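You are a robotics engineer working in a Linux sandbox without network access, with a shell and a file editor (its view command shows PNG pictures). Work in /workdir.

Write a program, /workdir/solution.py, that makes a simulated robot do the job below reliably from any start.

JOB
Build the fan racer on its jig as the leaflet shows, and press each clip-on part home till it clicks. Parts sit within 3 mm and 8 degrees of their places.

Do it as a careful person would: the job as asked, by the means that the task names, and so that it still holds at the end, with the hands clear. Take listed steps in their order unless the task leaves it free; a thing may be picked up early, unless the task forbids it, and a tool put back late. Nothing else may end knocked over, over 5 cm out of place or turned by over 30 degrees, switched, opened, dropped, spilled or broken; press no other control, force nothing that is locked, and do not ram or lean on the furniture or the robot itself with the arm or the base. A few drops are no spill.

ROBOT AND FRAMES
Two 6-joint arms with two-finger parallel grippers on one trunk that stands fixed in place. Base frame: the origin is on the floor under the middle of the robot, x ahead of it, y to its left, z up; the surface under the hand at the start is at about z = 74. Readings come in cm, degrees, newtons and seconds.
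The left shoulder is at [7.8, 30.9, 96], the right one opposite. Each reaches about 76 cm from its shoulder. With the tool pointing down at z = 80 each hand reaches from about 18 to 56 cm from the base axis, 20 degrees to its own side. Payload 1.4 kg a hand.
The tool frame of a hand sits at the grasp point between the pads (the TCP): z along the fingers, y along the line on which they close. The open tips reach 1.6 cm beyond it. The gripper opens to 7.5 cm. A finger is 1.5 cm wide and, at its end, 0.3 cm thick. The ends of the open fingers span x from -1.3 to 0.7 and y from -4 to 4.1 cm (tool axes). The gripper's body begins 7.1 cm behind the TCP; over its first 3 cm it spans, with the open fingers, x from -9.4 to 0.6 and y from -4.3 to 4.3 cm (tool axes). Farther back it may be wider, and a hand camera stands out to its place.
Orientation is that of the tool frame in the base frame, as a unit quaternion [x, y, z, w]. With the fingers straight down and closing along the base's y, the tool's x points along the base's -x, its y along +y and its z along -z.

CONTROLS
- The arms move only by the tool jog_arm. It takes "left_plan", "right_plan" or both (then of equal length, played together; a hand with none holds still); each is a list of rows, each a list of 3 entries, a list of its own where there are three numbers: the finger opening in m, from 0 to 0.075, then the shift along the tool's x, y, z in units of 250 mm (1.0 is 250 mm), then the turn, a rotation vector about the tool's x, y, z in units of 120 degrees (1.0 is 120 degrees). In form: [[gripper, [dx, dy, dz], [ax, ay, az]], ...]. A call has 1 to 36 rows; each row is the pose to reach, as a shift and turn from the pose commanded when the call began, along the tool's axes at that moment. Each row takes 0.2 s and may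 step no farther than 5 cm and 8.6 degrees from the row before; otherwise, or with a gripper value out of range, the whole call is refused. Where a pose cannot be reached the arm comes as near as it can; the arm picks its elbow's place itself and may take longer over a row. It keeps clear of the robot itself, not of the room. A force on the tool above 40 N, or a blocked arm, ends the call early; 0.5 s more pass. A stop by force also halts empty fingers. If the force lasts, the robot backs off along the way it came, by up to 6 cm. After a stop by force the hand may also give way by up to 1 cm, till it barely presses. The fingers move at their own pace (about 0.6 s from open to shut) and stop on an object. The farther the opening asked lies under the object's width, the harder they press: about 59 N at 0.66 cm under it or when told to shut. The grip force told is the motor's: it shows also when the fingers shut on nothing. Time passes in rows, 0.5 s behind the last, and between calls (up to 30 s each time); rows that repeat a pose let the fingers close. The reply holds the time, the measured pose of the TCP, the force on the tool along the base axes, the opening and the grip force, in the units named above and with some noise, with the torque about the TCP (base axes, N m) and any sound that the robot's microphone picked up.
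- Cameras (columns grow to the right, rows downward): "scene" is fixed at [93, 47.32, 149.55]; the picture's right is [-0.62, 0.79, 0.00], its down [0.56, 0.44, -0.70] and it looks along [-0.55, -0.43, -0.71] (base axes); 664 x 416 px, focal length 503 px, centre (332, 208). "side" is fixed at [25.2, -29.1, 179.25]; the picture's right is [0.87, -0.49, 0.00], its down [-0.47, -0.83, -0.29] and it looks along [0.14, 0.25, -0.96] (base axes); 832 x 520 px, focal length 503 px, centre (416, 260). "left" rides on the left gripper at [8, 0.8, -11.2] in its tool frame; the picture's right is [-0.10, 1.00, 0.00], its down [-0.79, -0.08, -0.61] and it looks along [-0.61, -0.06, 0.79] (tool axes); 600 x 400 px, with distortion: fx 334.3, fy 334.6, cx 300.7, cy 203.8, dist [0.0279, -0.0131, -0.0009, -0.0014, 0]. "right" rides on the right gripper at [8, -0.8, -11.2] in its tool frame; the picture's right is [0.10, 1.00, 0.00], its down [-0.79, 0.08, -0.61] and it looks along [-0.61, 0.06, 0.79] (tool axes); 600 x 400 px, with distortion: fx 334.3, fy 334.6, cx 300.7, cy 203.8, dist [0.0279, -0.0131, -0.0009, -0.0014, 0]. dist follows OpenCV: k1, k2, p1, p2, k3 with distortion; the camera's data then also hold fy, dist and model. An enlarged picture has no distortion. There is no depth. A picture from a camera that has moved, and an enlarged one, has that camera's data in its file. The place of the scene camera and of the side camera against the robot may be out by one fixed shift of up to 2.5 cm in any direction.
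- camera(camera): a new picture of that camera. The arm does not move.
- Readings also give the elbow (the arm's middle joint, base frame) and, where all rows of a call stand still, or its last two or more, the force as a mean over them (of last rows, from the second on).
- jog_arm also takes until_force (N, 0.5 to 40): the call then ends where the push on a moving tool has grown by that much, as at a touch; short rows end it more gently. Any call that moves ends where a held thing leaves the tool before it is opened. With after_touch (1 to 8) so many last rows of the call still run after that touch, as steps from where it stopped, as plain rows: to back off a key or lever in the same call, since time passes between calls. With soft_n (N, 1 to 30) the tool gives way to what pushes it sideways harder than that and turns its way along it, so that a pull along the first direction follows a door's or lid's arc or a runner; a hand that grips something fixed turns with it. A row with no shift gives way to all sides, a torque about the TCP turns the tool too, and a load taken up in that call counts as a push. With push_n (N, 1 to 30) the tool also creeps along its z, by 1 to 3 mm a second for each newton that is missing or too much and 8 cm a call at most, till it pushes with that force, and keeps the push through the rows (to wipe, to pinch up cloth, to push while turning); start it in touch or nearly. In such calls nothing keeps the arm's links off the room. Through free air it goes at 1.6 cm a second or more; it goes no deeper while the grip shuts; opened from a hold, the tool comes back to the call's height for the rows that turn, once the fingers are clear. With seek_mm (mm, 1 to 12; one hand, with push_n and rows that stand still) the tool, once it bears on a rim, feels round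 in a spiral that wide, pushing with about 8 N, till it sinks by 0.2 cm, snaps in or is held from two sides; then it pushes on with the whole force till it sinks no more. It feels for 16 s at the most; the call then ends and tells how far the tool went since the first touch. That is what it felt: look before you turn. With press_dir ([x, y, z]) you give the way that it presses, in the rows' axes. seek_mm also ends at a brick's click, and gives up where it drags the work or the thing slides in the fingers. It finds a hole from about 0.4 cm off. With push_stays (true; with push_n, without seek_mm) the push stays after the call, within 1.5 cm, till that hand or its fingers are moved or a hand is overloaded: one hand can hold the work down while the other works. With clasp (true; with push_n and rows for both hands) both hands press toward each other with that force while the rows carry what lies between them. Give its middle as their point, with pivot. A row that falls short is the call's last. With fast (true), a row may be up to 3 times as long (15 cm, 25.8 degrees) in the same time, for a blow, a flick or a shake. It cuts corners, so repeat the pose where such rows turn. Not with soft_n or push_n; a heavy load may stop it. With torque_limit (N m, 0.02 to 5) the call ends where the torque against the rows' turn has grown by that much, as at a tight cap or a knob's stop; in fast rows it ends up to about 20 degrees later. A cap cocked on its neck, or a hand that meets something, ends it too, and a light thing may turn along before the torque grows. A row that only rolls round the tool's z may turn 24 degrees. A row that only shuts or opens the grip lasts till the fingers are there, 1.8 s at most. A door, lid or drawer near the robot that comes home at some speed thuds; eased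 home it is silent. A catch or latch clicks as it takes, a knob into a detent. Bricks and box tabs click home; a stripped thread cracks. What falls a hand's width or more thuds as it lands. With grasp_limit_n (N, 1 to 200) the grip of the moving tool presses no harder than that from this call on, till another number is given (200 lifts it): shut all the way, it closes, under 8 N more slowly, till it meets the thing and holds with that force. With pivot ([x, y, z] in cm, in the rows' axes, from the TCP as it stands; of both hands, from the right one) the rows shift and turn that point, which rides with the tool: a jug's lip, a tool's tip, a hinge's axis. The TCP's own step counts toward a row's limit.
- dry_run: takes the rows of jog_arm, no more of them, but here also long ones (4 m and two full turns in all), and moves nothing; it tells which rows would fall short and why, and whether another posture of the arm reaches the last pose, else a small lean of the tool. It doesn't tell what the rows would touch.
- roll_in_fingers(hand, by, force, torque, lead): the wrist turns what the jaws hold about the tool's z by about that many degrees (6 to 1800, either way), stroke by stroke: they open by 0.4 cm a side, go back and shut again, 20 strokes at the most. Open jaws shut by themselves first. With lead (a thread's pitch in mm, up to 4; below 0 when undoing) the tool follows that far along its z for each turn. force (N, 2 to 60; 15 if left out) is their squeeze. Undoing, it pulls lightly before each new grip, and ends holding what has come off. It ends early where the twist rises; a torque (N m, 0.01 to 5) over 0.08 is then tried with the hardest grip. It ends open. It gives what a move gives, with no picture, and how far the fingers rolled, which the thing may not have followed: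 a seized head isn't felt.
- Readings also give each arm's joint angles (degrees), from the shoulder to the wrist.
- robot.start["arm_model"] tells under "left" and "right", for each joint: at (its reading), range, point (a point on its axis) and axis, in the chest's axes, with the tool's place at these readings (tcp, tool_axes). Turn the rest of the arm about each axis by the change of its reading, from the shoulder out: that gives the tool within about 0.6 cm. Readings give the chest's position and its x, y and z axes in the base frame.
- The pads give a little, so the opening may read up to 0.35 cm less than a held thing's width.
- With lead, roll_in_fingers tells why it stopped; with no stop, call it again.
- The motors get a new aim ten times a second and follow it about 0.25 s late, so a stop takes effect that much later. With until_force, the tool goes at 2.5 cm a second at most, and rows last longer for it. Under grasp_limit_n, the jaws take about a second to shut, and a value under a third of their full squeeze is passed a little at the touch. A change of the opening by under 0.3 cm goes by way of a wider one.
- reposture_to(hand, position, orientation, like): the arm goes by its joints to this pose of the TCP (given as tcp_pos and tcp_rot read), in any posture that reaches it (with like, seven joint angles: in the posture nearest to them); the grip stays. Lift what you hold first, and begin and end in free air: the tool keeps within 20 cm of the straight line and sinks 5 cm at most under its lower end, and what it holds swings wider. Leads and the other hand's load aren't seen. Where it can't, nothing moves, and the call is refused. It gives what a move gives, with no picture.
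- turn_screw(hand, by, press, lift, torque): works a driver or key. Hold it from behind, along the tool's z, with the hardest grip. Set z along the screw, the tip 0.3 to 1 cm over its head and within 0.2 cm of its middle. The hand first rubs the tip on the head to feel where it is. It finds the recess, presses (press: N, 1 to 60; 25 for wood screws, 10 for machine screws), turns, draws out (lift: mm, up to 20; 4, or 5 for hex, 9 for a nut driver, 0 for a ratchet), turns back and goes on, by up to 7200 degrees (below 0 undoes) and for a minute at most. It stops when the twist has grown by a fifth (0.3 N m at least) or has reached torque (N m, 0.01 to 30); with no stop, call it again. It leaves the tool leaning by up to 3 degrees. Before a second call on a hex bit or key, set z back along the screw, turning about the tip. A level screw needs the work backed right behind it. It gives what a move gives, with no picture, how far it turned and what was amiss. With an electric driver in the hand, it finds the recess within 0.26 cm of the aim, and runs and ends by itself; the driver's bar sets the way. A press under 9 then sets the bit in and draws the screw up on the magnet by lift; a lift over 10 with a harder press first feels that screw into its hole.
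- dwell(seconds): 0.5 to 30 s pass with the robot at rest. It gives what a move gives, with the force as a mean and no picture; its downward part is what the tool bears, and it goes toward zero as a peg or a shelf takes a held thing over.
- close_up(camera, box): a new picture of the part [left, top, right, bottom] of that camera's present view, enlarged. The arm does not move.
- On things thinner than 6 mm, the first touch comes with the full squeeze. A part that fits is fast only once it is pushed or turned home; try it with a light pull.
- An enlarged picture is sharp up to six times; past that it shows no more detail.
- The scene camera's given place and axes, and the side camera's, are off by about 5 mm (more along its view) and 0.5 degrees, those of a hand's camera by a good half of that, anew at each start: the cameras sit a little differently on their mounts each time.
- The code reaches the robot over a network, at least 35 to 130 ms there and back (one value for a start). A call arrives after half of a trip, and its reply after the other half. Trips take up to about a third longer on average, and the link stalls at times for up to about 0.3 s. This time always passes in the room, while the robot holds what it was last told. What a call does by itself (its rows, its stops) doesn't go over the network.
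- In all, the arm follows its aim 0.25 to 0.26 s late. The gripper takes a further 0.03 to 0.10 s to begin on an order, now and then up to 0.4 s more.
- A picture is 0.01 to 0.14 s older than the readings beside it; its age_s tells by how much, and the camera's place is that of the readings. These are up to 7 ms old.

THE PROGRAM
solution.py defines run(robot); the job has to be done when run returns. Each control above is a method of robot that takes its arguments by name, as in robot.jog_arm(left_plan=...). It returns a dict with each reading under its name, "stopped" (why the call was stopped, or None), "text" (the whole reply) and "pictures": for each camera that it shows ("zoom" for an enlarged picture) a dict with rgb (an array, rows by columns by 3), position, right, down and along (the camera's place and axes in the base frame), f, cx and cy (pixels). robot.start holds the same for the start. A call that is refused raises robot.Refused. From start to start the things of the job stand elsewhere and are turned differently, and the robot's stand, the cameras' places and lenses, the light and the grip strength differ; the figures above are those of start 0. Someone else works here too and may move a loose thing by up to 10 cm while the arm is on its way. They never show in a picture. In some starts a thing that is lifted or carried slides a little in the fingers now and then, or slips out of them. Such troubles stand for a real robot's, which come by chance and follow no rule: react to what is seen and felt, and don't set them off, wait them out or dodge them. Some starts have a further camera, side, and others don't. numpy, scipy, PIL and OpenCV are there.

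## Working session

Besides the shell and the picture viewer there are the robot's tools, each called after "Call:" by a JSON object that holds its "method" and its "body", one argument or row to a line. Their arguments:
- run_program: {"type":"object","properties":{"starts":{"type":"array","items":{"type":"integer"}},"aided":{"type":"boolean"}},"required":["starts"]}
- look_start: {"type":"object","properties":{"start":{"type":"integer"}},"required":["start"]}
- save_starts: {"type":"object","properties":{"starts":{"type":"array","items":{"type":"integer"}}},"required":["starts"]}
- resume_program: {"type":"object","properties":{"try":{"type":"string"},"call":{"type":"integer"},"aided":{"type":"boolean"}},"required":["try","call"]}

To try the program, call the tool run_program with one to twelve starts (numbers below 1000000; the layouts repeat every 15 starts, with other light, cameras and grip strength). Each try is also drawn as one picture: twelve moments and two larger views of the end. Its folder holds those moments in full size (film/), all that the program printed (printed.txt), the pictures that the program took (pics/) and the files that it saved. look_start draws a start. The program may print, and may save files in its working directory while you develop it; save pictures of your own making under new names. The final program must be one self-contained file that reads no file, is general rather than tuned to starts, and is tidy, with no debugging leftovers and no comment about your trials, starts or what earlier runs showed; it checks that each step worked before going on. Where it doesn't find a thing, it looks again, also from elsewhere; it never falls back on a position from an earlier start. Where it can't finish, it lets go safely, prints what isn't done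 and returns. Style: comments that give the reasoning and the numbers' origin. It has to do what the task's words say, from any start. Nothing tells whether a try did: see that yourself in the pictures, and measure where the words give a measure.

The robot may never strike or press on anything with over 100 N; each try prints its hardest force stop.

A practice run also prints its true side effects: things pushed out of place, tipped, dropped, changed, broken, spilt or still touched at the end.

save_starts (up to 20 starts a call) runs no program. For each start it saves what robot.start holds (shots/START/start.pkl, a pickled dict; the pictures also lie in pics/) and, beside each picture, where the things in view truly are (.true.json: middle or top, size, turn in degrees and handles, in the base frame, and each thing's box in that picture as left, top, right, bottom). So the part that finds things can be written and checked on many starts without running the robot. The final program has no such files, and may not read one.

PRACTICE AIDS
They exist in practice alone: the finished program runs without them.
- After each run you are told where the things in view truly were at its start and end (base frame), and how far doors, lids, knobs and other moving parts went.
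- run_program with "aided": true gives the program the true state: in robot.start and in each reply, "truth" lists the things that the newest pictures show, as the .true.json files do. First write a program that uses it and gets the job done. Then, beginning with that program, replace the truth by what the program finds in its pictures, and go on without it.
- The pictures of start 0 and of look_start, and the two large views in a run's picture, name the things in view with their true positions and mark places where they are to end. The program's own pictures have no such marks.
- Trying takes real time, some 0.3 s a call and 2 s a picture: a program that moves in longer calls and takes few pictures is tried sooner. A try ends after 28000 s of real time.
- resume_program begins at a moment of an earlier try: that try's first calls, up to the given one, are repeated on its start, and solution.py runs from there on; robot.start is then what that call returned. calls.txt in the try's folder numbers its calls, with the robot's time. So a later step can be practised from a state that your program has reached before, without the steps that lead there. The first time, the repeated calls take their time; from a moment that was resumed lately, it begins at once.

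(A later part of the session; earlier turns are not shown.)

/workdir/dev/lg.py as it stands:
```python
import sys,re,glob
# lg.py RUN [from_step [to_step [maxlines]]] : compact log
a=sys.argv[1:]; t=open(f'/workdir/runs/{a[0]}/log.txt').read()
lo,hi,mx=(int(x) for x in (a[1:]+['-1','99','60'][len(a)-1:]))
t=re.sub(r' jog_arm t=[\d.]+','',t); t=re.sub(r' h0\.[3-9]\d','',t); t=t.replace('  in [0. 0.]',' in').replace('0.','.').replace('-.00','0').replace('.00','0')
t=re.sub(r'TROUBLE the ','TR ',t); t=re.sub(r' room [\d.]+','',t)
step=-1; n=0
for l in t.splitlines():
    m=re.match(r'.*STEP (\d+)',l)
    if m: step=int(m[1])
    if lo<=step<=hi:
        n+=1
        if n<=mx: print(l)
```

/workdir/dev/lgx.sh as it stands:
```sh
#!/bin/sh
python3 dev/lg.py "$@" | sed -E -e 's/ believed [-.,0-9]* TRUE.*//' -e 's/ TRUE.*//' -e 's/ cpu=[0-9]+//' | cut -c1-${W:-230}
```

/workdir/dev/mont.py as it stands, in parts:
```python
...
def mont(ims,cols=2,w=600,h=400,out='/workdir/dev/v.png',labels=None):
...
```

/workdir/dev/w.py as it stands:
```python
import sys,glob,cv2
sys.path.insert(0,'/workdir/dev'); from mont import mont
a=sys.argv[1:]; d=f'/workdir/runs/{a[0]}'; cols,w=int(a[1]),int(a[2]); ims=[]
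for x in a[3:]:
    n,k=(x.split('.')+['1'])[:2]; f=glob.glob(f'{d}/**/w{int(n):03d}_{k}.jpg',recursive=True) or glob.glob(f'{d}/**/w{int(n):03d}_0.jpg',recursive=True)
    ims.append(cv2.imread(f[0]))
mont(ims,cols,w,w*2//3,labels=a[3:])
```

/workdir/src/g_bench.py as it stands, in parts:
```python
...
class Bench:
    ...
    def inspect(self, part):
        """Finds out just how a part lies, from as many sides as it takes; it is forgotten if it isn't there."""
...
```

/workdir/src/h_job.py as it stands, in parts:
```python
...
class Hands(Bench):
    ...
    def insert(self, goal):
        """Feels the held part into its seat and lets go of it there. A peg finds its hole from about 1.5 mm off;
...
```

```bash
cd /workdir && cat /sys/fs/cgroup/memory.events /sys/fs/cgroup/memory.peak /sys/fs/cgroup/memory.max 2>/dev/null; free -m; for s in 30 34 38; do ls runs/026_start$s | head -5; cat runs/026_start$s/log.txt 2>/dev/null | tail -2; done; grep -h "^STEP [012] " runs/026_*/log.txt | tr '\n' ';'; W=200 dev/lgx.sh 026_start31 2 99 200 | grep -v '^ inspect.*sup \.[3-9]' | sed -E 's/ \[[^]]*\] \[[^]]*\] g[^ ]* / /; s/ in hand .*//; s/ accept (\S+ \S+) .*/ accept \1/'
```

```text
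               total        used        free      shared  buff/cache   available
Mem:            3984         384        3476          13         372        3599
Swap:              0           0           0
log.txt
pics
printed.txt
solution.py
w001_0.jpg
cal right 0.56 [0.45 0.24 0.08] [-0.82  0.25  0.59  4.2  -1.   -1.16]
cal left 0.6 [-0.34 -0.5  -0.1 ] [-1.01 -0.2   0.5   1.83  2.38  1.03]
log.txt
pics
printed.txt
solution.py
w001_0.jpg
 inspect wheels 2 views sup 0.37 margin 1.00 at [12.2 26.1  1.9] tilt 1 24
 take left cost 6.8 w 3.72/6.0 weak 2.4 tilt 29 [0.39 0.16 2] [0.41 0.22 1] g3.74/7 g3.67/48 off 0.08 sup 0.36 in hand 0.1,-0.5,-0.3° 0.01,0.05,-0.09 27
log.txt
pics
printed.txt
solution.py
w001_0.jpg
 take left cost 7.6 w 3.72/6.0 weak 2.6 tilt 12 [0.50 0.23 1] [0.46 0.30 1] g3.72/7 g3.63/52 off 0.16 sup 0.53 in hand 1.8,-0.3,-1.2° -0.00,-0.10,-0.98 24
 h0.58  in [0. 0.]STEP 0 wheels t=93 cpu=10;STEP 1 wheels t=245 cpu=169;STEP 2 keeper t=308 cpu=172;STEP 0 wheels t=97 cpu=10;STEP 1 wheels t=194 cpu=155;STEP 2 keeper t=254 cpu=159;STEP 0 wheels t=117 cpu=129;STEP 1 wheels t=234 cpu=170;STEP 2 keeper t=331 cpu=177;STEP 0 wheels t=89 cpu=10;STEP 0 wheels t=79 cpu=10;STEP 0 wheels t=97 cpu=11;STEP 1 wheels t=192 cpu=160;STEP 2 keeper t=266 cpu=165;STEP 0 wheels t=76 cpu=10;STEP 0 wheels t=112 cpu=113;STEP 1 wheels t=218 cpu=156;STEP 2 keeper t=324 cpu=162;STEP 0 wheels t=113 cpu=10;STEP 1 wheels t=168 cpu=167;STEP 2 keeper t=336 cpu=172;STEP 0 wheels t=102 cpu=119;STEP 1 wheels t=361 cpu=175;STEP 2 keeper t=430 cpu=179;STEP 0 wheels t=108 cpu=10;STEP 1 wheels t=156 cpu=120;STEP 2 keeper t=266 cpu=160;STEP 2 keeper t=308
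 take left cost 8.6 w 2.79/5.1 weak 2.6 tilt 29 g2.05/0 off .18 TR fingers didn't shut on the keeper as they should 53
   (astray) [-46.97  11.71 125.15  37.72   2.73  15.29] [-44.1   15.75 127.61  31.02   2.13  18.29]
 take left cost 11.7 w 2.80/5.1 weak 3.1 tilt 16   (way short by 2.6)
   (astray) [-54.95   2.56 14.15  28.67   9.99  49.3 ] [-57.41  -8.32 152.17  18.     6.88  94.82]
   (astray) [-56.26  -2.9  146.04  23.71   8.69  71.77] [-57.38  -8.26 152.14  17.96   6.98  94.83]
 TR left arm doesn't get where it is sent 58
 take left cost 11.7 w 2.80/5.1 weak 3.1 tilt 16   (way short by 2.4)
   (astray) [-58.5   -7.16 148.62  23.49   8.25  84.7 ] [-56.59  -6.32 152.14  17.96   6.98  94.83]
   (way short by 2.8)
   (astray) [-58.39  -7.39 149.52  22.48   8.13  85.91] [-56.59  -8.26 152.14  17.96   6.98  94.83]
 TR left arm doesn't get where it is sent 58
 take left cost 11.7 w 2.80/5.1 weak 3.1 tilt 16   (way short by 7.2)
   (astray) [-57.93  -9.53 15.41  22.71   7.17  92.1 ] [-56.59  -6.32 152.14  17.96   6.98  94.83]
 g2.09/0 off 5.40 TR fingers didn't shut on the keeper as they should 60
   (way short by 6.2)
   (astray) [-105.7   -25.12  115.03   87.02    1.39   37.36] [-45.81  12.34 132.4   27.     .77  46.48]
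   (way short by 5.3)
 take left cost 12.0 w 2.80/5.1 weak 3.0 tilt 23 g2.74/51 off .06 sup .66
 open +1.21 jump -.03,.08,.01 set down at [-1.   6.   .] tilt 0 sup .78 -.0,-.1,-.2° .13,.06,.01 71
 take left cost 12.2 w 2.79/5.1 weak 4.6 tilt 6 g2.7/52 off .10 sup .73
 open +1.21 jump -.02,0,.05 set down at [-7. 21.  .] tilt 0 sup .78 .1,.2,-.2° -.27,.10,0 76
 take left cost 12.1 w 2.79/5.1 weak 4.6 tilt 6 g2.7/50 off .03 sup .74
 in (.06,.09) (.04,.04) <snap> F0:.01,-.04,0 HOME 83
 open +.88 jump .05,0,.11 end .46 accept .04 .9

STEP 3 keeper t=603
 take left cost 7.5 w 2.79/5.1 weak 2.0 tilt 36 g2.7/52 off .01 sup .46
 in (-.01,.02) F0:-.04,.01,.08 <snap> F3:-.03,-.10,.01 HOME 96
 open +.50 jump -.01,.01,0 end .82 accept .03 1.1

STEP 4 battery t=694
 take right cost 7.3 w 2.64/4.9 weak 1.9 tilt 24 g2.51/51 off .02 sup .72
 in (.07,-.06) (-.13,-.16) (.09,-.05) (-.05,.01) F0:-.02,-.04,-.07 snug -.33,-.14,-.09 HOME 108
 open +1.21 jump .04,.06,-.01 end .69 accept .16 2.3
 gauge .46 -.3,.3,-.1° -.07,-.04,-.01 113

STEP 5 jumper t=817
 take right cost 5.4 w 2.60/4.9 weak 1.9 tilt 25 g2.51/51 off .09 sup .74
 in (.03,-.05) <snap> F0:-.01,.05,.01 HOME 121
 open +1.21 jump .01,-.01,.02 end .68 accept .09 .5

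STEP 6 strap t=877
 take right cost 5.1 w 4.82/7.1 weak 1.6 tilt 24 g4.79/51 off .12 sup .66
 in (0,.06) F0:.09,-.09,.13 <snap> F3:.14,-.12,.11 HOME 130
 open +1.21 jump .08,.03,.09 end .49 accept .04 1.0

STEP 7 bumper t=939
 take left cost 5.1 w 5.78/7.5 weak 2.3 tilt 12 g5.74/52 off .12 sup .73
 in (-.04,-.11) (-.11,-.06) (-.04,.04) F0:.01,-.09,.08 <snap> F3:.06,-.08,.04 HOME 141
 open +.88 jump .08,-.10,.09 end .66 accept .10 .8

STEP 8 lamp t=1018
   LOST clamp [  5.7  -16.51   1.48]
survey 13: 5 views [('clamp', [6.0, -16.0])] missing []
 take left cost 8.1 w 1.50/3.8 weak 3.4 tilt 1 g1.37/52 off .02 sup .50
 in (-.09,-.08) (-.25,0) (-.01,-.08) F0:-.03,.02,.12 <snap> F3:0,-.02,.03 HOME 157
 open +.55 jump .03,-.05,.02 end .36 accept .09 1.5

STEP 9 lamp t=1146
 take left cost 8.6 w 1.50/2.1 weak 3.2 tilt 13 g1.33/54 off .11 sup .47
 in (noslid .29>.37 .33 13) h.29 (noslid .30>.43 .47 20) (-.01,-.04) <snap> F0:.02,.06,.08 HOME 166
 open +1.21 jump -.07,-.13,.27 end .51 accept .18 5.2

STEP 10 pylon t=1199
 take right cost 4.5 w 4.20/6.5 weak 1.6 tilt 13 g4.1/51 off .07 sup .48
 in (.03,.07) F0:0,-.13,.05 <snap> F3:.02,-.10,.04 HOME 175
 open +1.21 jump 0,0,0 end .53 accept .02 .2

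STEP 11 motor t=1269
 take right cost 9.4 w 2.76/5.1 weak 3.1 tilt 6 g2.66/51 off .14 sup .50
 in (.15,.01) (.09,-.22) (.01,0) F0:-.01,-.09,.09 snug .15,-.21,-.02 HOME 186
 open +1.21 jump -.05,.05,.01 end .52 accept .19 .9
 gauge .49 2.3,.4,-.0° -.07,-.18,0 191

STEP 12 clamp t=1380
 take right cost 3.7 w 4.20/6.5 weak 1.4 tilt 18 g4.14/52 off .12 sup .58
 in (-.07,.12) (-.06,.10) (0,.07) F0:.08,-.13,.37 HOME 201
 open +1.21 jump -.03,.06,.09 end .69 accept .14 .8

 touch clamp right .2 at [-.  .  3.] z [-.1  .2 -1. ] -.03,-.01,.06 <snap> F3:.04,-.13,-.08 204
STEP 13 propeller t=1465
 gauge .46 -1.7,.5,.3° -.07,-.15,.02 208
 aside guard
 take right cost 11.2 w 1.18/3.5 weak 1.3 tilt 6 g1.1/54 off .06 sup .75
 open +1.21 jump .04,-.04,.14 set down at [ -7. -19.   .] tilt 0 sup .79 -.1,.2,.0° -.26,-.10,-.02 217
 take right cost 8.1 w 5.50/7.5 weak 2.0 tilt 36 g5.4/50 off .01 sup .55
   (way short by 2.3)
 touch clamp left 2.0 at [.1 .  3. ] z [ .6  .2 -.8] 0,.15,.21 -.13,.01,-.26 -.14,-.33,-.67 holds [ 1.7 -1.1 13.6] 223
 in (-.11,-.02) (-.02,.03) F0:.03,.14,.77 <snap> F3:.12,.04,.27 HOME 226
 open +.66 jump -.02,-.02,-.03 helper -.14,-.32,-.68 [ .7 -.9 11.5] <pop> end .59 accept .13 3.0

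 touch pylon right 8.1 at [-1.7  1.6  4. ] z [-.2  .  -1. ] <snap> .10,-.18,-.04 229
STEP 14 fin t=1639
 take right cost 3.3 w .20/2.5 weak 1.1 tilt 6 g.15/54 off .08 sup .67
 in (-.12,-.12) (noslid .38>.40 .06 9) (.10,-.01) (.03,-.01) F0:.03,-.17,.72 F3:.11,-.24,.80 F6:.18,-.22,.83 miss 239
  in [.   .05] (.02,-.03) F0:-.13,.04,.70 F3:-.12,-.08,.71 <snap> F6:-.02,-.22,.03 HOME 241
 open +1.21 jump 0,.04,.03 end .48 accept .13 1.3

STEP 15 guard t=1743
 take right cost 5.8 w 1.18/3.5 weak 1.9 tilt 24 g1.1/51 off .07 sup .61
 in (.03,-.07) <snap> F0:-.01,-.18,.04 HOME 248
 <pop, pop> open +.33 jump .05,.01,.09 end .68 accept .15 .9

 touch guard right .4 at [ .  -.   8.4] z [-.2  .2 -1. ] .03,-.04,-.02 F3:.08,-.07,-.10 F6:.13,-.11,-.21 251
 touch fin right 1.0 at [.5 .  7.2] z [ .  . -1.] <snap> -.03,-.07,.09 F3:-.01,-.11,.04 F6:0,-.11,0 253
 touch pylon right 8.1 at [-1.7  1.6  4. ] z [-.2  .  -1. ] <snap> -.01,-.08,0 255
END cpu 33.11855631
```

```bash
cd /workdir && cat > dev/lgy.sh <<'E'
#!/bin/sh
# compact log: RUN from to max
W=${W:-200} dev/lgx.sh "$@" | grep -v '^ inspect.*2 views sup \.[3-9]' | grep -v '^ *$' | sed -E 's/ g[0-9.]*\/[0-9]* g/ g/; s/ in hand [^ ]* / ih /; s/ accept (\S+ \S+) .*/ accept \1/; s/ open \S+ jump / jump /'
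E
chmod +x dev/lgy.sh; for s in 33 40; do echo "== $s"; dev/lgy.sh 026_start$s 0 99 200; done
```

```text
== 33
STEP 0 wheels t=117
 take left cost 6.7 w 3.72/6.0 weak 2.4 tilt 20 [.55 .39 1] [.55 .31 1] g3.69/49 off .01 sup .52 ih .02,-.08,.26 27
 in (-.07,.08) (.08,-.01) F0:0,-.05,.07 HOME 31
 jump -.04,.26,.01 end .42 accept .15 1.3
STEP 1 wheels t=234
 inspect wheels 3 views sup .32 margin .44 at [-.5 19.4  2. ] tilt 0 35
 take left cost 8.6 w 3.72/6.0 weak 3.0 tilt 24 [.34 .18 1] [.35 .26 1] g3.69/51 off .06 sup .34 ih -.03,.13,.39 38
 jump .01,.01,.02 set down at [-8. 1.  2.] tilt 0 sup .35 .7,-1.2,-.1° -.30,.02,-.09 40
 take right cost 7.5 w 3.72/6.0 weak 2.7 tilt 31 [.38 .03 1] [.37 .05 1] g3.67/49 off .14 sup .39 ih -.05,-.28,-.05 43
 in (.04,.02) F0:.02,.07,.01 HOME 46
 jump .34,-.13,.17 end .42 accept .18 .7
STEP 2 keeper t=331
 take left cost 13.9 w 2.79/5.1 weak 5.4 tilt 29 [.70 .09 1] [.71 .08 1] g2.68/51 off .12 sup .65 ih .03,.05,.29 52
 jump .26,.02,.17 set down at [-1.  27.   .] tilt 0 sup .73 .0,.2,.4° -.23,-.04,-.01 54
 take left cost 13.8 w 2.79/5.1 weak 5.4 tilt 30 [.73 .01 0] [.71 .02 0] g2.68/50 off .10 sup .60 ih -.01,.15,-.03 57
 in (.12,.01) (-.09,-.02) (.04,-.01) <snap> F0:.06,0,.07 HOME 62
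 jump .02,-.02,.03 end .76 accept .06 .7
STEP 3 keeper t=434
 take left cost 8.7 w 2.79/5.1 weak 1.9 tilt 42 [.67 .04 0] [.56 .02 0] g2.7/51 off .11 sup .44 ih 0,.08,-.06 68
 in h.28 (-.01,-.11) h.22 (-.04,-.06) F0:0,.03,.18 <snap> F3:.01,-.09,.02 HOME 72
 jump -.04,-.02,-.05 end .64 accept .06 .8
STEP 4 battery t=506
   LOST jumper [14.45  2.29  .88]
survey 13: 8 views [('jumper', [14.0, 2.0])] missing []
 take left cost 29.0 w 4.87/7.2 weak 8.7 tilt 42 [.64 .08 1] [.63 .08 1] g4.76/50 off .11 sup .64 ih -.01,-.09,-.06 86
 in (-.11,0) (-.01,.02) F0:.05,.19,.23 snug -.60,.14,-.01 HOME 90
 jump 0,-.73,-.26 <pop> end .64 accept .09 1.4
 gauge .49 .2,-.1,1.4° -.01,0,0 95
 touch keeper left .6 at [-.1  .   1.5] z [ .1  .5 -.9] 0,-.02,.13 <snap> F3:-.01,-.17,-.12 97
STEP 5 jumper t=674
 swivel left [36, 44]
 swivel left [37]
 swivel left [37, 37]
 swivel left [37, 37]
 swivel right [37, 37]
 swivel left [28]
 TR jumper can't be gripped where it lies 123
 TR jumper can't be gripped where it lies 125
 TR jumper can't be gripped where it lies 127
 TR jumper can't be gripped where it lies 129
 TR jumper can't be gripped where it lies 131
 TR jumper can't be gripped where it lies 133
END cpu 228.524366756
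== 40
STEP 0 wheels t=112
 take left cost 6.8 w 3.72/6.0 weak 2.6 tilt 22 [.41 .04 2] [.33 .06 2] g3.67/58 off .10 sup .27 ih .05,-.03,.18 26
 in (noslid .53>.54 .16 4) (-.10,.07) (noslid .51>.50 .14 4) (0,-.03) F0:.01,0,-.04 HOME 30
 jump 0,.01,.02 end .53 accept .19 1.1
STEP 1 wheels t=218
   LOST clamp [14.3   3.22  1.48]
survey 13: 6 views [('clamp', [14.0, 3.0])] missing ['strap']
 take left cost 7.1 w 3.72/5.5 weak 2.4 tilt 35 [.47 .21 2] [.54 .20 1] g3.67/55 off .06 sup .57 ih .02,.03,.04 42
 in (-.13,-.01) (-.15,-.01) (-.01,-.03) F0:-.01,-.02,-.06 HOME 47
 jump .02,.02,-.01 end .43 accept .15 .8
STEP 2 keeper t=324
   LOST clamp [14.41  3.23  1.49]
survey 13: 7 views [('clamp', [14.0, 3.0])] missing ['strap']
 take left cost 1.0 w 2.79/5.1 weak 2.6 tilt 12 [.76 .02 1] [.82 .03 1] g2.69/56 off .12 sup .71 ih .02,-.21,.27 60
 jump 0,.01,-.03 set down at [-1.  18.   .] tilt 0 sup .80 -.0,-.0,.1° -.27,.07,0 62
 take left cost 9.9 w 2.79/5.1 weak 2.6 tilt 12 [.80 .01 0] [.83 .01 0] g2.69/55 off .11 sup .71 ih 0,-.21,.35 65
 jump -.02,-.01,-.03 set down at [-1.  18.   .] tilt 0 sup .80 -.1,-.1,.3° -.42,.13,0 67
 inspect keeper 6 views sup .68 margin .02 at [-1.4  18.1   .7] tilt 0 73
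 take left cost 9.9 w 2.79/5.1 weak 2.6 tilt 12 [.81 .02 0] [.81 .01 0] g2.69/56 off .12 sup .67 ih 0,-.13,.17 76
 jump -.01,-.02,-.04 set down at [-1.  18.   .] tilt 0 sup .79 -.1,-.1,.3° -.31,.08,0 78
 take left cost 9.9 w 2.79/5.1 weak 2.6 tilt 12 [.80 0 0] [.81 .01 0] g2.69/55 off .03 sup .70 ih 0,-.27,.32 81
 jump -.01,.01,-.03 set down at [-1.  18.   .] tilt 0 sup .78 -.1,-.1,.5° -.30,.11,0 83
 take left cost 9.9 w 2.79/5.1 weak 2.6 tilt 12 [.80 0 0] [.81 .01 0] g2.69/56 off .18 sup .66 ih -.01,-.21,.12 86
 jump -.01,0,-.03 set down at [-1.  18.   .] tilt 0 sup .80 -.1,-.2,.1° -.39,.18,0 88
 inspect keeper 3 views sup .67 margin .04 at [-1.4  18.2   .7] tilt 0 91
 take left cost 9.9 w 2.79/5.1 weak 2.6 tilt 12 [.81 .01 0] [.79 .02 0] g2.69/55 off .03 sup .66 ih -.01,-.18,.14 94
 jump -.01,0,-.03 set down at [-1.  18.   .] tilt 0 sup .80 -.1,-.2,.4° -.34,.03,0 96
 take left cost 9.9 w 2.79/5.1 weak 2.6 tilt 12 [.81 .01 0] [.78 .01 0] g2.69/57 off .05 sup .71 ih -.02,-.33,.27 99
 jump -.01,-.03,-.04 set down at [-1.  18.   .] tilt 0 sup .81 -.1,-.1,-.3° -.38,.02,0 101
 take left cost 9.9 w 2.79/5.1 weak 2.6 tilt 12 [.80 0 0] [.79 .01 0] g2.69/57 off .08 sup .68 ih -.02,-.18,.17 104
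 jump -.02,0,-.03 set down at [-1.  18.   .] tilt 0 sup .79 -.1,-.2,.2° -.42,.07,0 106
 inspect keeper 3 views sup .68 margin .04 at [-1.4  18.1   .7] tilt 0 109
 take left cost 9.9 w 2.79/5.1 weak 2.6 tilt 12 [.82 .01 0] [.79 .01 0] g2.69/56 off .08 sup .67 ih 0,-.21,.06 112
 in (.07,.06) F0:.03,.11,.73 <snap> F3:-.01,-.02,.09 HOME 115
 jump .03,.01,.02 end .63 accept .04 .8
STEP 3 keeper t=756
 take left cost 6.0 w 2.79/5.1 weak 1.7 tilt 24 [.55 0 0] [.55 .01 0] g2.73/56 off .15 sup .46 ih .02,-.02,.16 121
 jump .07,-.57,-.10 set down at [-1.  18.   .] tilt 0 sup .78 -.2,.1,-.7° -.28,.09,0 123
 take left cost 6.0 w 2.79/5.1 weak 1.7 tilt 24 [.76 .01 0] [.76 .01 0] g2.69/55 off .11 sup .68 ih .02,.04,.14 126
 in (-.20,.02) (.01,-.13) (.03,-.06) F0:.04,.03,.11 <snap> F3:.06,-.01,.07 HOME 131
 jump -.01,0,.04 end .87 accept .02 .4
STEP 4 battery t=857
 take right cost 15.7 w 2.64/4.9 weak 2.0 tilt 30 [.59 .02 1] [.44 .03 1] g2.48/44 off .15 sup .49 ih -.16,.01,-.15 137
 jump -.04,-.05,.08 set down at [-9. -3.  .] tilt 0 sup .58 -.1,.2,.4° -.20,-.14,-.03 139
 take left cost 5.5 w 2.64/4.9 weak 1.9 tilt 24 [.79 .06 0] [.81 .07 0] g2.48/55 off .03 sup .64 ih -.18,0,.30 142
 in (-.05,.08) (.10,-.16) (-.01,-.01) F0:-.02,-.04,.05 snug -.64,-.11,-.19 HOME 147
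 jump -.02,.03,.04 end .73 accept .16 1.8
 gauge .44 -.2,-.8,.1° -.03,-.04,-.03 152
STEP 5 jumper t=1012
 inspect jumper 6 views sup .50 margin .02 at [-17.6 -22.6  -.5] tilt 90 158
 take right cost 16.0 w 2.60/4.6 weak 4.5 tilt 36   (astray) [ 51.53  19.97 138.15  29.78 -21.26 -51.72] [ 64.89  25.26 14.77  19.53 -34.1  -82.7 ]
   (astray) [ 54.97  21.52 139.5   27.14 -24.66 -59.58] [ 65.2   25.28 141.97  19.45 -34.46 -83.04]
 TR right arm doesn't get where it is sent 158
 take right cost 16.0 w 2.60/4.6 weak 4.5 tilt 36   (astray) [ 56.61  29.23 144.64   8.89 -31.87 -84.22] [ 65.2   25.28 141.97  19.45 -34.46 -83.04]
   (astray) [ 56.61  25.48 146.7    9.72 -31.87 -83.83] [ 64.97  25.28 14.75  19.45 -34.05 -82.55]
 TR right arm doesn't get where it is sent 158
 take right cost 16.0 w 2.60/4.6 weak 4.5 tilt 36   (astray) [ 58.4   28.71 142.96   8.79 -34.41 -9.73] [ 64.97  25.28 14.75  19.45 -34.05 -82.69]
   (astray) [ 59.17  24.19 144.86  1.95 -34.26 -89.88] [ 64.97  25.28 14.75  19.45 -33.93 -82.55]
 TR right arm doesn't get where it is sent 158
 take right cost 16.0 w 2.60/4.6 weak 4.5 tilt 36   (astray) [ 58.12  29.11 142.86   9.2  -34.66 -9.76] [ 65.2   25.28 14.75  2.4  -33.52 -82.2 ]
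   (astray) [ 58.88  24.93 144.85  1.93 -34.49 -89.92] [ 64.97  25.28 14.75  19.45 -33.93 -82.55]
 TR right arm doesn't get where it is sent 158
 take right cost 16.0 w 2.60/4.6 weak 4.5 tilt 36   (astray) [ 57.81  28.57 143.05   8.79 -34.59 -9.96] [ 64.97  25.28 14.75  19.45 -33.93 -82.55]
   (astray) [ 58.91  24.32 144.87  1.99 -34.43 -89.7 ] [ 64.97  25.28 14.75  19.45 -33.93 -82.55]
 TR right arm doesn't get where it is sent 158
 take right cost 16.0 w 2.60/4.6 weak 4.5 tilt 36   (astray) [ 58.17  29.33 142.64   9.56 -34.6  -9.48] [ 65.2   25.28 14.75  2.4  -33.52 -82.2 ]
   (astray) [ 58.59  21.37 146.25  12.44 -34.59 -9.03] [ 64.97  25.28 14.75  19.45 -33.93 -82.55]
 TR right arm doesn't get where it is sent 158
 take right cost 16.0 w 2.60/4.6 weak 4.5 tilt 36   (astray) [ 57.81  28.73 143.51   8.27 -34.94 -91.51] [ 65.2   25.28 14.75  2.4  -33.52 -82.2 ]
   (astray) [ 58.57  2.32 146.61  12.03 -34.81 -9.51] [ 64.97  25.28 14.75  19.45 -33.93 -82.55]
 TR right arm doesn't get where it is sent 158
 take right cost 16.0 w 2.60/4.6 weak 4.5 tilt 36   (astray) [ 57.93  28.53 142.53   9.54 -35.16 -91.1 ] [ 65.2   25.28 14.75  2.4  -33.52 -82.2 ]
   (astray) [ 59.07  19.94 145.69  13.66 -35.06 -89.76] [ 64.97  25.28 14.75  19.45 -33.93 -82.55]
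 TR right arm doesn't get where it is sent 158
 take right cost 16.0 w 2.60/4.6 weak 4.5 tilt 36   (astray) [ 58.26  28.32 142.58  1.08 -35.44 -9.76] [ 65.2   25.28 14.75  2.4  -33.52 -82.2 ]
   (astray) [ 59.26  22.89 144.86  12.57 -35.16 -89.35] [ 64.97  25.28 14.75  19.45 -33.93 -82.55]
 TR right arm doesn't get where it is sent 158
 take right cost 16.0 w 2.60/4.6 weak 4.5 tilt 36   (astray) [ 58.51  28.27 143.37   9.6  -34.74 -9.46] [ 65.2   25.28 14.75  2.4  -33.52 -82.2 ]
   (astray) [ 59.05  25.98 144.21  11.11 -34.62 -89.67] [ 64.97  25.28 14.75  19.45 -33.93 -82.55]
 TR right arm doesn't get where it is sent 158
 take right cost 16.0 w 2.60/4.6 weak 4.5 tilt 36   (astray) [ 58.48  28.24 142.76   9.96 -34.38 -9.38] [ 64.97  25.28 14.75  19.45 -33.93 -82.55]
   (astray) [ 59.07  23.83 144.75  11.83 -34.36 -89.59] [ 64.97  25.28 14.75  19.45 -33.93 -82.55]
 TR right arm doesn't get where it is sent 158
 take right cost 16.0 w 2.60/4.6 weak 4.5 tilt 36   (astray) [ 58.61  28.76 142.66   9.98 -34.48 -9.24] [ 65.2   25.28 14.75  2.4  -33.52 -82.2 ]
   (astray) [ 59.3   25.88 144.02  11.21 -34.29 -89.64] [ 64.97  25.28 14.75  19.45 -33.93 -82.55]
 TR right arm doesn't get where it is sent 158
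   (astray) [-29.33   1.63  99.77  69.92   2.18   2.62] [-29.75  -4.3   99.89  75.28   2.27   2.77]
END cpu 242.562545168
```

```bash
cd /workdir && python3 - <<'E'
t=open('dev/lg.py').read()
t=t.replace(""".replace('0.','.').replace('-.00','0').replace('.00','0')""","""; t=re.sub(r'(?<![\\d.])0\\.(?=\\d)','.',t); t=re.sub(r'(?<![\\d])-?\\.00(?!\\d)','0',t)""")
open('dev/lg.py','w').write(t)
E
echo "== 41"; dev/lgy.sh 026_start41 4 99 200 | head -50; echo "== 44"; dev/lgy.sh 026_start44 0 99 200
```

```text
== 41
STEP 4 battery t=595
 take left cost 36.2 w 2.64/4.9 weak 1.7 tilt 7 [.71 .03 1] [.63 .02 1] g2.48/57 off .04 sup .54 ih .16,0,.26 82
 jump .10,-.06,.29 set down at [-9. 25.  0.] tilt 0 sup .64 -.2,-.1,-.0° -.27,.16,0 84
 take right cost 30.1 w 4.87/7.2 weak 8.7 tilt 42 [.63 .05 1] [.64 .04 1] g4.76/57 off .02 sup .65 ih -.03,-.09,.09 87
 jump .05,-.04,.01 set down at [-7. -9.  0.] tilt 0 sup .64 -.1,-.8,.6° .22,.10,0 89
 take right cost 30.0 w 4.87/7.2 weak 8.7 tilt 43 [.65 .01 0] [.67 .01 0] g4.76/56 off .08 sup .62 ih -.01,-.32,.05 92
 jump .13,-.09,.08 set down at [ -9. -17.   0.] tilt 0 sup .62 -.4,-.5,-.2° .03,.02,-.02 94
 take right cost 30.0 w 4.87/7.2 weak 8.7 tilt 43 [.63 .03 0] [.67 .01 0] g4.76/56 off .07 sup .72 ih -.01,-.12,.08 97
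 jump .16,-.06,.02 set down at [ -9. -17.   0.] tilt 0 sup .62 -.4,-.6,1.3° .22,.13,-.02 99
 take right cost 30.0 w 4.87/7.2 weak 8.7 tilt 43 [.62 .03 0] [.66 .01 0] g4.76/58 off .13 sup .70 ih -.02,-.17,.04 102
 jump .31,-.07,.09 set down at [-7. -9.  0.] tilt 0 sup .64 -.1,-.8,-.6° .25,.08,0 104
 take right cost 30.0 w 4.87/7.2 weak 8.7 tilt 43 [.65 .02 0] [.68 .01 0] g4.76/56 off .13 sup .62 ih -.01,-.07,.09 107
 jump .10,-.07,.06 set down at [-7. -9.  0.] tilt 0 sup .63 -.1,-.8,1.0° .12,.12,0 109
 take right cost 30.0 w 4.87/7.2 weak 8.7 tilt 43 [.64 .01 0] [.66 .02 0] g4.76/56 off .08 sup .65 ih -.01,-.25,.04 112
 jump .04,-.02,.01 set down at [ -9. -17.   0.] tilt 0 sup .63 -.4,-.5,-.5° -.03,-.14,-.03 114
 take right cost 30.0 w 4.87/7.2 weak 8.7 tilt 43 [.63 0 0] [.68 .01 0] g4.76/56 off .11 sup .71 ih -.01,-.32,-.09 117
 in h0 TR battery isn't in the fingers as it was 119
 jump 0,-.01,.02 set down at [ -9. -17.   0.] tilt 0 sup .63 -.5,-.6,-.4° -.06,-.15,-.02 121
 take right cost 30.0 w 4.87/7.2 weak 8.7 tilt 43 [.64 .01 0] [.68 .01 0] g4.76/56 off .11 sup .72 ih -.02,-.30,0 124
 SLID .37 9.2,.8,4.3° -.07,-.42,.28 125
 in h0 TR battery isn't in the fingers as it was 127
 SLID .36 -9.4,-2.3,-3.8° .03,.40,-.21 128
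 jump .44,-.11,.21 set down at [ -9. -17.   0.] tilt 0 sup .63 -.4,-.6,-.1° .07,-.09,-.02 130
 take right cost 30.0 w 4.87/7.2 weak 8.7 tilt 43 [.63 .01 0] [.66 .01 0] g4.76/56 off .05 sup .73 ih -.02,-.20,.08 133
 jump .15,-.06,.08 set down at [ -9. -17.   0.] tilt 0 sup .63 -.5,-.6,.1° .06,-.10,-.02 135
 take right cost 30.0 w 4.87/7.2 weak 8.7 tilt 43 [.62 .03 0] [.66 .02 0] g4.76/56 off .12 sup .72 ih -.02,-.19,.08 138
 jump -.05,0,-.01 set down at [-7. -9.  0.] tilt 0 sup .65 -.1,-.8,1.0° .29,.13,0 140
 take right cost 30.0 w 4.87/7.2 weak 8.7 tilt 43 [.64 .02 0] [.65 .01 0] g4.76/56 off .04 sup .62 ih -.01,-.37,.01 143
 SLID .37 15.4,.2,.5° 0,-.74,.41 144
 jump .06,-.05,.01 set down at [ -9. -17.   0.] tilt 0 sup .70 -.4,-.7,-.2° -.18,.11,0 146
END cpu 228.565302801
== 44
STEP 0 wheels t=108
 take left cost 6.9 w 3.72/6.0 weak 2.4 tilt 31 [.40 .24 1] [.42 .25 2] g3.66/55 off .06 sup .44 ih -.01,-.06,-.05 27
 in (-.02,.02) F0:-.06,.02,-.07 HOME 30
 jump 0,0,0 end .46 accept .19 1.0
STEP 1 wheels t=156
 take left cost 8.1 w 3.72/6.0 weak 2.7 tilt 31 [.34 .10 0] [.39 .15 1] g3.67/55 off .02 sup .41 ih .02,.07,.15 36
 in (noslid .37>.41 .21 1) (noslid .39>.43 .22 1) (-.04,-.05) F0:-.01,-.01,-.01 HOME 39
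 jump .01,.03,.02 end .42 accept .18 1.1
STEP 2 keeper t=266
 take left cost 11.8 w 2.80/5.1 weak 2.8 tilt 6 [.72 .04 0] [.80 .06 0] g2.72/53 off .03 sup .92 ih -.09,0,-.03 45
 in (.08,-.08) (-.09,.04) (-.08,.07) (-.01,.07) <snap> F0:-.01,.03,.04 HOME 51
 <pop> jump -.02,.06,.10   (unlocked .80/176 .04/75 doubt 1.0) 52
 end .02   (unlocked .67/224 .07/136 doubt 1.0) 54
 accept .41 78.1
 take left cost 15.3 w 2.80/5.1 weak 3.8 tilt 33 [.01 .15 1] TR keeper doesn't lie as it did 55
   (unlocked .68/245 .09/110 doubt 1.0) 57
 take right cost 29.3 w 2.79/4.0 weak 9.7 tilt 44 [.02 .03 2] TR keeper doesn't lie as it did 58
 inspect keeper 4 views sup .11 margin .04 at [ 3.5 12.6  2.1] tilt 6 62
   LOST keeper [3.69 9.74 1.87]
 TR keeper isn't where it was thought to be 62
survey 13: 6 views [('keeper', [-3.0, 13.0])] missing []
   (unlocked .78/204 .09/104 doubt 1.1) 70
   (unlocked .70/222 .07/78 doubt 1.0) 71
   (unlocked .71/228 .08/76 doubt 1.0) 72
 inspect keeper 4 views sup .35 margin .05 at [-2.7 13.   .8] tilt 1 72
 take left cost 11.7 w 2.80/5.1 weak 2.8 tilt 6 [.56 .06 1] [.51 .06 1] g3.64/52 off .14 TR fingers didn't shut on the keeper as they should 74
   (unlocked .63/182 .09/129 doubt 1.1) 80
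 inspect keeper 6 views sup .25 margin .01 at [-2.7 12.9  .7] tilt 1 80
 take left cost 12.3 w 2.80/5.1 weak 3.2 tilt 36   (unlocked .84/209 .07/81 doubt .9) 81
 [.73 .02 1]   (unlocked .84/197 .06/126 doubt .9) 82
 [.59 .02 1] g3.66/54 off .13 TR fingers didn't shut on the keeper as they should 82
 inspect keeper 6 views sup .29 margin .01 at [-2.7 12.9  .8] tilt 1 88
 take left cost 13.5 w 2.79/5.1 weak 5.4 tilt 31 [.62 .02 1] [.59 .02 1] g2.02/1 off 3.32 TR fingers didn't shut on the keeper as they should 90
   (unlocked .70/222 .08/81 doubt 1.0) 92
 take left cost 25.7 w 2.80/5.1 weak 1.7 tilt 48 [.69 .02 1] [.55 .01 1] g2.74/53 off .03 sup .09 ih -.29,-.03,.03 95
 jump 0,0,-.02 set down at [-10.   5.   2.] tilt 103 sup .28 -6.3,3.1,.1° -.09,.05,-.08 97
 inspect keeper 6 views sup .47 margin .02 at [-17.1   2.4   .2] tilt 31 103
 take left cost 15.8 w 2.80/5.1 weak 5.0 tilt 11 [.77 .06 0] [.73 .06 1] g2.7/53 off .02 sup .65 ih .05,.04,-.02 106
 in (.05,.05) F0:.15,0,.71 F3:.16,-.04,.66 F6:.09,-.05,.56 miss 109
  in [-.05  0.  ] (.02,.06) F0:.20,.01,.69 F3:.21,-.05,.63 F6:.19,-.02,.62 miss 111
  in [-.1 -.1] (.05,-.01) F0:.25,0,.77 F3:.26,-.01,.73 F6:.12,-.06,.59 miss 113
  in [-.05  .15] (.04,.05) F0:.23,.21,1.07 F3:.22,.15,1.01 F6:.20,.06,.95 miss 115
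  in [ .05 -.2 ] (.01,.03) F0:.22,-.07,.74 F3:.19,-.08,.72 F6:.15,-.16,.59 miss 117
  in [-.2   .05] (.01,.07) F0:.15,.09,1.07 F3:.09,.07,1.06 F6:.01,.07,.97 miss 119
 jump -.07,.03,.05 set down at [-10.  30.   0.] tilt 0 sup .87 -.2,-.0,.4° -.07,-.14,0 121
 take left cost 15.5 w 2.80/5.1 weak 4.8 tilt 6 [.67 .05 0] [.81 .06 0] g2.72/52 off .04 sup .91 ih -.10,-.01,.02 124
 jump -.06,.09,.14 set down at [-10.  30.   0.] tilt 0 sup .66 .0,.0,-.4° -.20,.16,0 126
 take left cost 15.5 w 2.80/5.1 weak 4.8 tilt 6 [.66 .01 0] [.81 .01 0] g2.72/52 off .11 sup .91 ih -.07,-.01,.04 129
 in (0,.06) F0:.19,.18,1.00 F3:.05,-.02,1.01 F6:.03,-.02,1.04 miss 132
  in [-.05  0.  ] (0,-.05) F0:.01,-.07,.81 F3:-.06,-.15,.83 F6:-.10,-.19,.85 miss 134
  in [-.1  .1] (.04,0) F0:.12,.27,1.02 F3:-.03,.11,1.00 F6:-.03,.13,1.03 miss 136
  in [ .15 -.1 ] (-.01,.08) F0:.25,-.06,.83 F3:.19,-.09,.90 F6:.09,-.15,.85 miss 138
  in [-.15 -.15] (-.16,.12) (.07,.03) F0:.06,-.13,.88 F3:-.01,-.14,.86 F6:-.01,-.17,.94 miss 141
  in [-.15  .15] (.05,0) F0:-.02,.20,1.04 F3:-.07,.10,1.11 F6:-.11,.02,1.03 miss 143
 jump .09,.20,.32 set down at [-10.  30.   0.] tilt 0 sup .79 -.1,.0,.6° -.34,.04,-.01 145
 take left cost 17.4 w 2.79/5.1 weak 7.4 tilt 30 [.81 .03 0] [.76 .04 0] g2.7/54 off .09 sup .63 ih 0,-.24,.24 148
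 jump .02,-.09,.07 set down at [-10.  30.   0.] tilt 0 sup .77 -.1,.1,.4° -.13,.03,-.01 150
END cpu 248.648033588
```

```bash
cd /workdir && python3 dev/w.py 026_start44 3 500 45.0 51.0 51.1 52.0 54.0 57.0; python3 dev/lg.py 026_start44 2 2 6 | cut -c1-250; echo; dev/lgy.sh 026_start43 5 99 200 | cut -c1-170 | head -90
```

```text
STEP 2 keeper t=266 cpu=160
 inspect keeper 2 views sup .62 margin .05 at [-1.6 34.3  .8] tilt 0 42
 take left cost 11.8 w 2.80/5.1 weak 2.8 tilt 6 [.72 .04 0] [.80 .06 0] g2.79/12 g2.72/53 off .03 sup .92 in hand -.7,.4,-.1° -.09,0,-.03 45
 in (.08,-.08) (-.09,.04) (-.08,.07) (-.01,.07) <snap> F0:-.01,.03,.04 HOME 51
 <pop> open +.33 jump -.02,.06,.10   (unlocked .80/176 .04/75 doubt 1.0) 52
 end .02   (unlocked .67/224 .07/136 doubt 1.0) 54

STEP 5 jumper t=869
 take right cost 4.5 w 2.60/4.9 weak 1.6 tilt 11 [.86 .02 1] [.82 .04 1] g2.56/58 off .08 sup .61 ih -.12,.05,.25 143
 in (.12,-.10) (.04,-.09) (.11,-.12) (.07,-.08) F0:.07,-.12,.73 F3:.10,-.15,.78 F6:.02,-.13,.70 miss 149
  in [-.05  .05] (.07,-.15) (.13,-.06) (.14,-.14) (.05,0) <snap> F0:-.12,.17,.06 HOME 154
 jump .01,-.05,.04 end .62 accept .07 1.2
STEP 6 strap t=992
 take right cost 4.8 w 4.82/7.1 weak 1.6 tilt 18 [.61 .03 0] [.60 0 0] g4.8/58 off .12 sup .55 ih .02,.02,.52 160
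 in (.17,-.10) (.09,-.14) (0,-.01) <snap> F0:-.15,.17,.08 HOME 165
 jump .22,.21,.18 end .50 accept .08 .7
STEP 7 bumper t=1064
 take left cost 6.5 w 5.78/7.5 weak 2.6 tilt 6 [.75 .10 1] [.73 .10 1] g5.72/56 off .10 sup .52 ih -.13,-.03,.10 171
 in (-.02,-.01) <snap> F0:.02,.11,.01 HOME 174
 jump .11,-.08,.26 end .66 accept .09 1.1
STEP 8 lamp t=1124
 take left cost 8.4 w 1.50/3.8 weak 3.2 tilt 10 [.69 .03 2] [.68 .03 2] g1.38/54 off .10 sup .42 ih .03,-.05,-.07 180
 in (.13,-.01) (.03,.02) <snap> F0:-.14,.02,.11 HOME 184
 jump -.05,.06,.26 end .59 accept .20 4.7
STEP 9 lamp t=1181
 take left cost 11.3 w 1.50/3.6 weak 4.7 tilt 30 [.45 .06 1] [.42 .07 1] g1.36/56 off .07 sup .37 ih .03,.50,-.10 190
 in (-.06,.05) <snap> F0:-.05,.03,.06 HOME 193
 jump .29,-.01,.23 end .39 accept .13 3.6
STEP 10 pylon t=1229
 inspect pylon 6 views sup .36 margin 0 at [ 19.7 -24.1   .6] tilt 74 200
 take right cost 17.0 w 3.60/5.9 weak 1.4 tilt 28 [.65 .06 1] [.62 .06 1] g3.52/58 off .08 sup .48 ih -.01,.04,-.24 203
 jump .04,.04,.04 set down at [-6.  4.  1.] tilt 74 sup .48 .6,.0,-.2° 0,-.11,.01 205
 inspect pylon 3 views sup .54 margin .05 at [-6.   5.8  1.8] tilt 74 208
 take right cost 8.3 w 4.52/6.8 weak 1.2 tilt 8 <pop>   (astray) [ 52.38  71.85  26.06  64.4  -14.3  -31.92] [ 55.    76.43  15.17  87.08  -6.6  -30.66]
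 TR arm was stopped: stopped in row 5 (right hand): the force on the tool passed its limit at 40 N (the readings are from after the stop); the commanded pose is now the m
 touch keeper right .2 at [-0.  -0.   1.5] z [-.2  .1 -1. ] .03,.20,2.00 210
 touch jumper right .2 at [0. 0. 2.] z [-.2  .1 -1. ] .05,-.11,1.31 212
 touch strap right .2 at [-0.   0.   2.2] z [-.1  .2 -1. ] 2.23,.35,2.58 214
 touch keeper right .2 at [-0.  -0.   1.5] z [-.2  .1 -1. ] -.10,-.09,1.85 216
 touch jumper right .2 at [0. 0. 2.] z [-.2  .1 -1. ] -.09,-.10,1.35 218
 touch strap right .2 at [-0.   0.   2.2] z [-.1  .2 -1. ] 2.23,.30,2.52 220
 touch keeper right .3 at [ 0.  -0.   1.5] z [-.2  .1 -1. ] .09,-.01,1.11 222
 touch bumper right .6 at [ 0.  -.1  1.3] z [-.4  .2 -.9] -.37,.23,.87 224
 touch lamp right .5 at [-0.  -0.   1.8] z [-.4  .2 -.9] -.13,-.16,.23 <pop> F3:-.11,-.33,-.32 F6:-.20,-.42,-.56 226
 touch lamp right .4 at [-0.   0.   1.8] z [-.3  .3 -.9] -.51,.45,1.49 228
   (astray) [  37.78   64.13   41.46   71.08  -10.61 -105.  ] [  38.12   65.14   40.91   78.09  -11.21 -105.11]
   (astray) [  37.79   64.19   42.     70.94  -10.77 -104.84] [  37.88   65.14   40.91   77.64  -10.8  -104.69]
 TR right arm doesn't get where it is sent 232
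 touch jumper right .2 at [0. 0. 2.] z [-.2  .1 -1. ] -.06,-.11,.34 F3:-.12,-.20,.26 F6:-.12,-.25,.16 234
 touch strap right .2 at [-0.   0.   2.2] z [-.1  .2 -1. ] .09,-.12,.22 F3:.13,-.15,.19 F6:.17,-.24,-.03 236
 touch keeper right .3 at [ 0.  -0.   1.5] z [-.2  .1 -1. ] -.11,.09,.62 F3:-.10,-.01,.58 F6:-.07,-.21,.42 238
 touch jumper right .2 at [0. 0. 2.] z [-.2  .1 -1. ] .07,-.09,.25 F4:-.01,-.14,.13 F8:-.03,-.25,-.02 F12:-.01,-.34,-.23 240
 touch strap right .2 at [-0.   0.   2.2] z [-.1  .2 -1. ] -.01,-.07,.19 F4:.05,-.15,.02 F8:.08,-.19,-.16 F12:.14,-.35,-.36 242
 touch keeper right .3 at [ 0.  -0.   1.5] z [-.2  .1 -1. ] .05,-.05,.64 F4:.02,-.17,.52 F8:-.05,-.21,.41 F12:-.03,-.31,.20 244
 touch bumper right .6 at [ 0.  -.1  1.3] z [-.4  .2 -.9] -.37,.34,.87 246
 touch lamp right .5 at [-0.  -0.   1.8] z [-.4  .2 -.9] -.11,.19,-.01 F3:-.08,.20,-.30 F6:-.12,.19,-.53 248
 touch lamp right .4 at [-0.   0.   1.8] z [-.3  .3 -.9] -.96,.55,1.72 250
 accept .34 3.6
   LOST pylon [-6.    5.85  1.78]
 accept .23 3.1
 inspect keeper 2 views None 256
   LOST keeper [4.52 9.02 2.14]
 TR keeper isn't where it was thought to be 256
ABORT
```

View /workdir/dev/v.png

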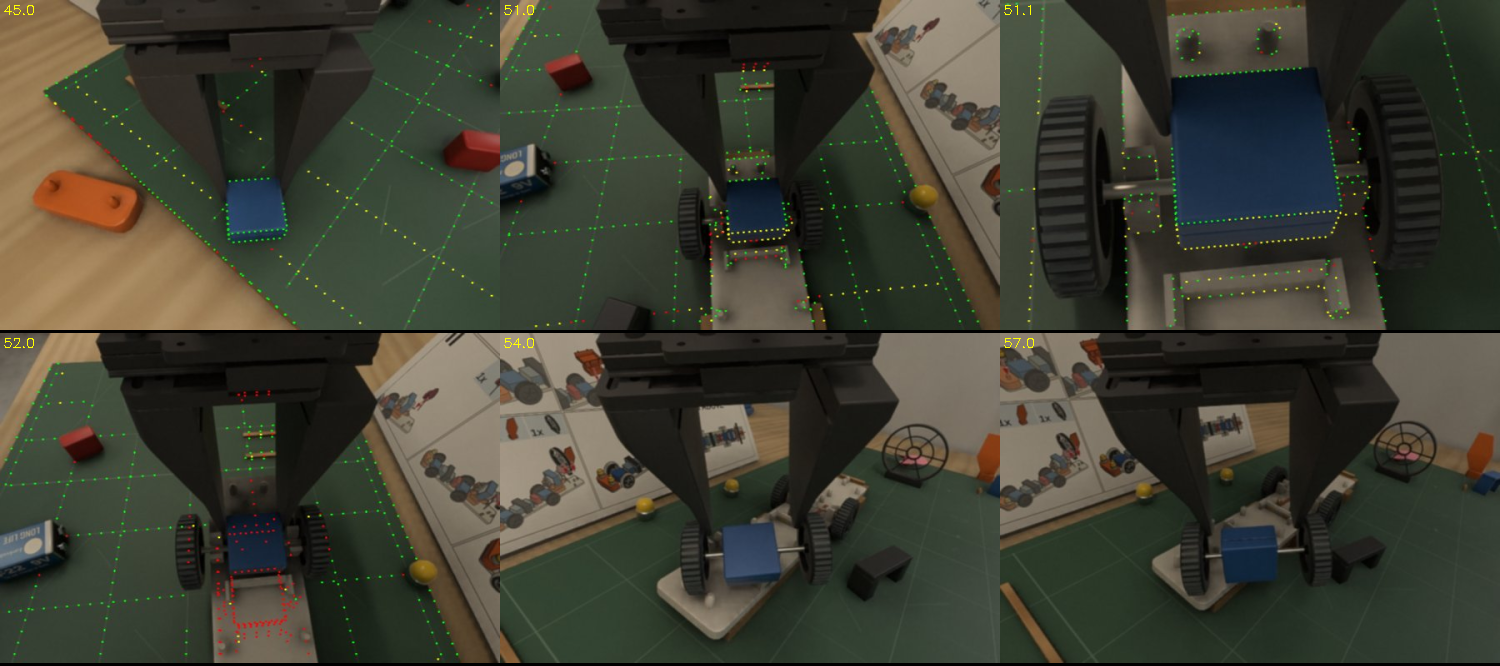

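```bash
cd /workdir && grep -o "take right cost 8.3.*" runs/026_start43/log.txt | cut -c1-300; grep "force on the tool" runs/026_start43/log.txt | cut -c1-700; ls runs/026_start43/film; python3 - <<'E'
import sys,glob,cv2
sys.path.insert(0,'/workdir/dev'); from mont import mont
f=lambda r,n:cv2.imread(f'/workdir/runs/026_start{r}/w{n}.jpg')
mont([f(43,'205_0'),f(43,'208_0'),f(43,'209_0'),f(41,'118_0'),f(41,'119_0'),f(41,'119_1')],3,500,333)
E
```

```text
take right cost 8.3 w 4.52/6.8 weak 1.2 tilt 8 <pop jog_arm t=1339.3>   (astray) [ 52.38  71.85  26.06  64.4  -14.3  -31.92] [ 55.    76.43  15.17  87.08  -6.6  -30.66]
 TROUBLE the arm was stopped: stopped in row 5 (right hand): the force on the tool passed its limit at 40 N (the readings are from after the stop); the commanded pose is now the measured one 208
00_0s.png
01_55s.png
02_102s.png
03_214s.png
04_299s.png
05_463s.png
06_637s.png
07_925s.png
08_1087s.png
09_1350s.png
10_1577s.png
11_1905s.png
```

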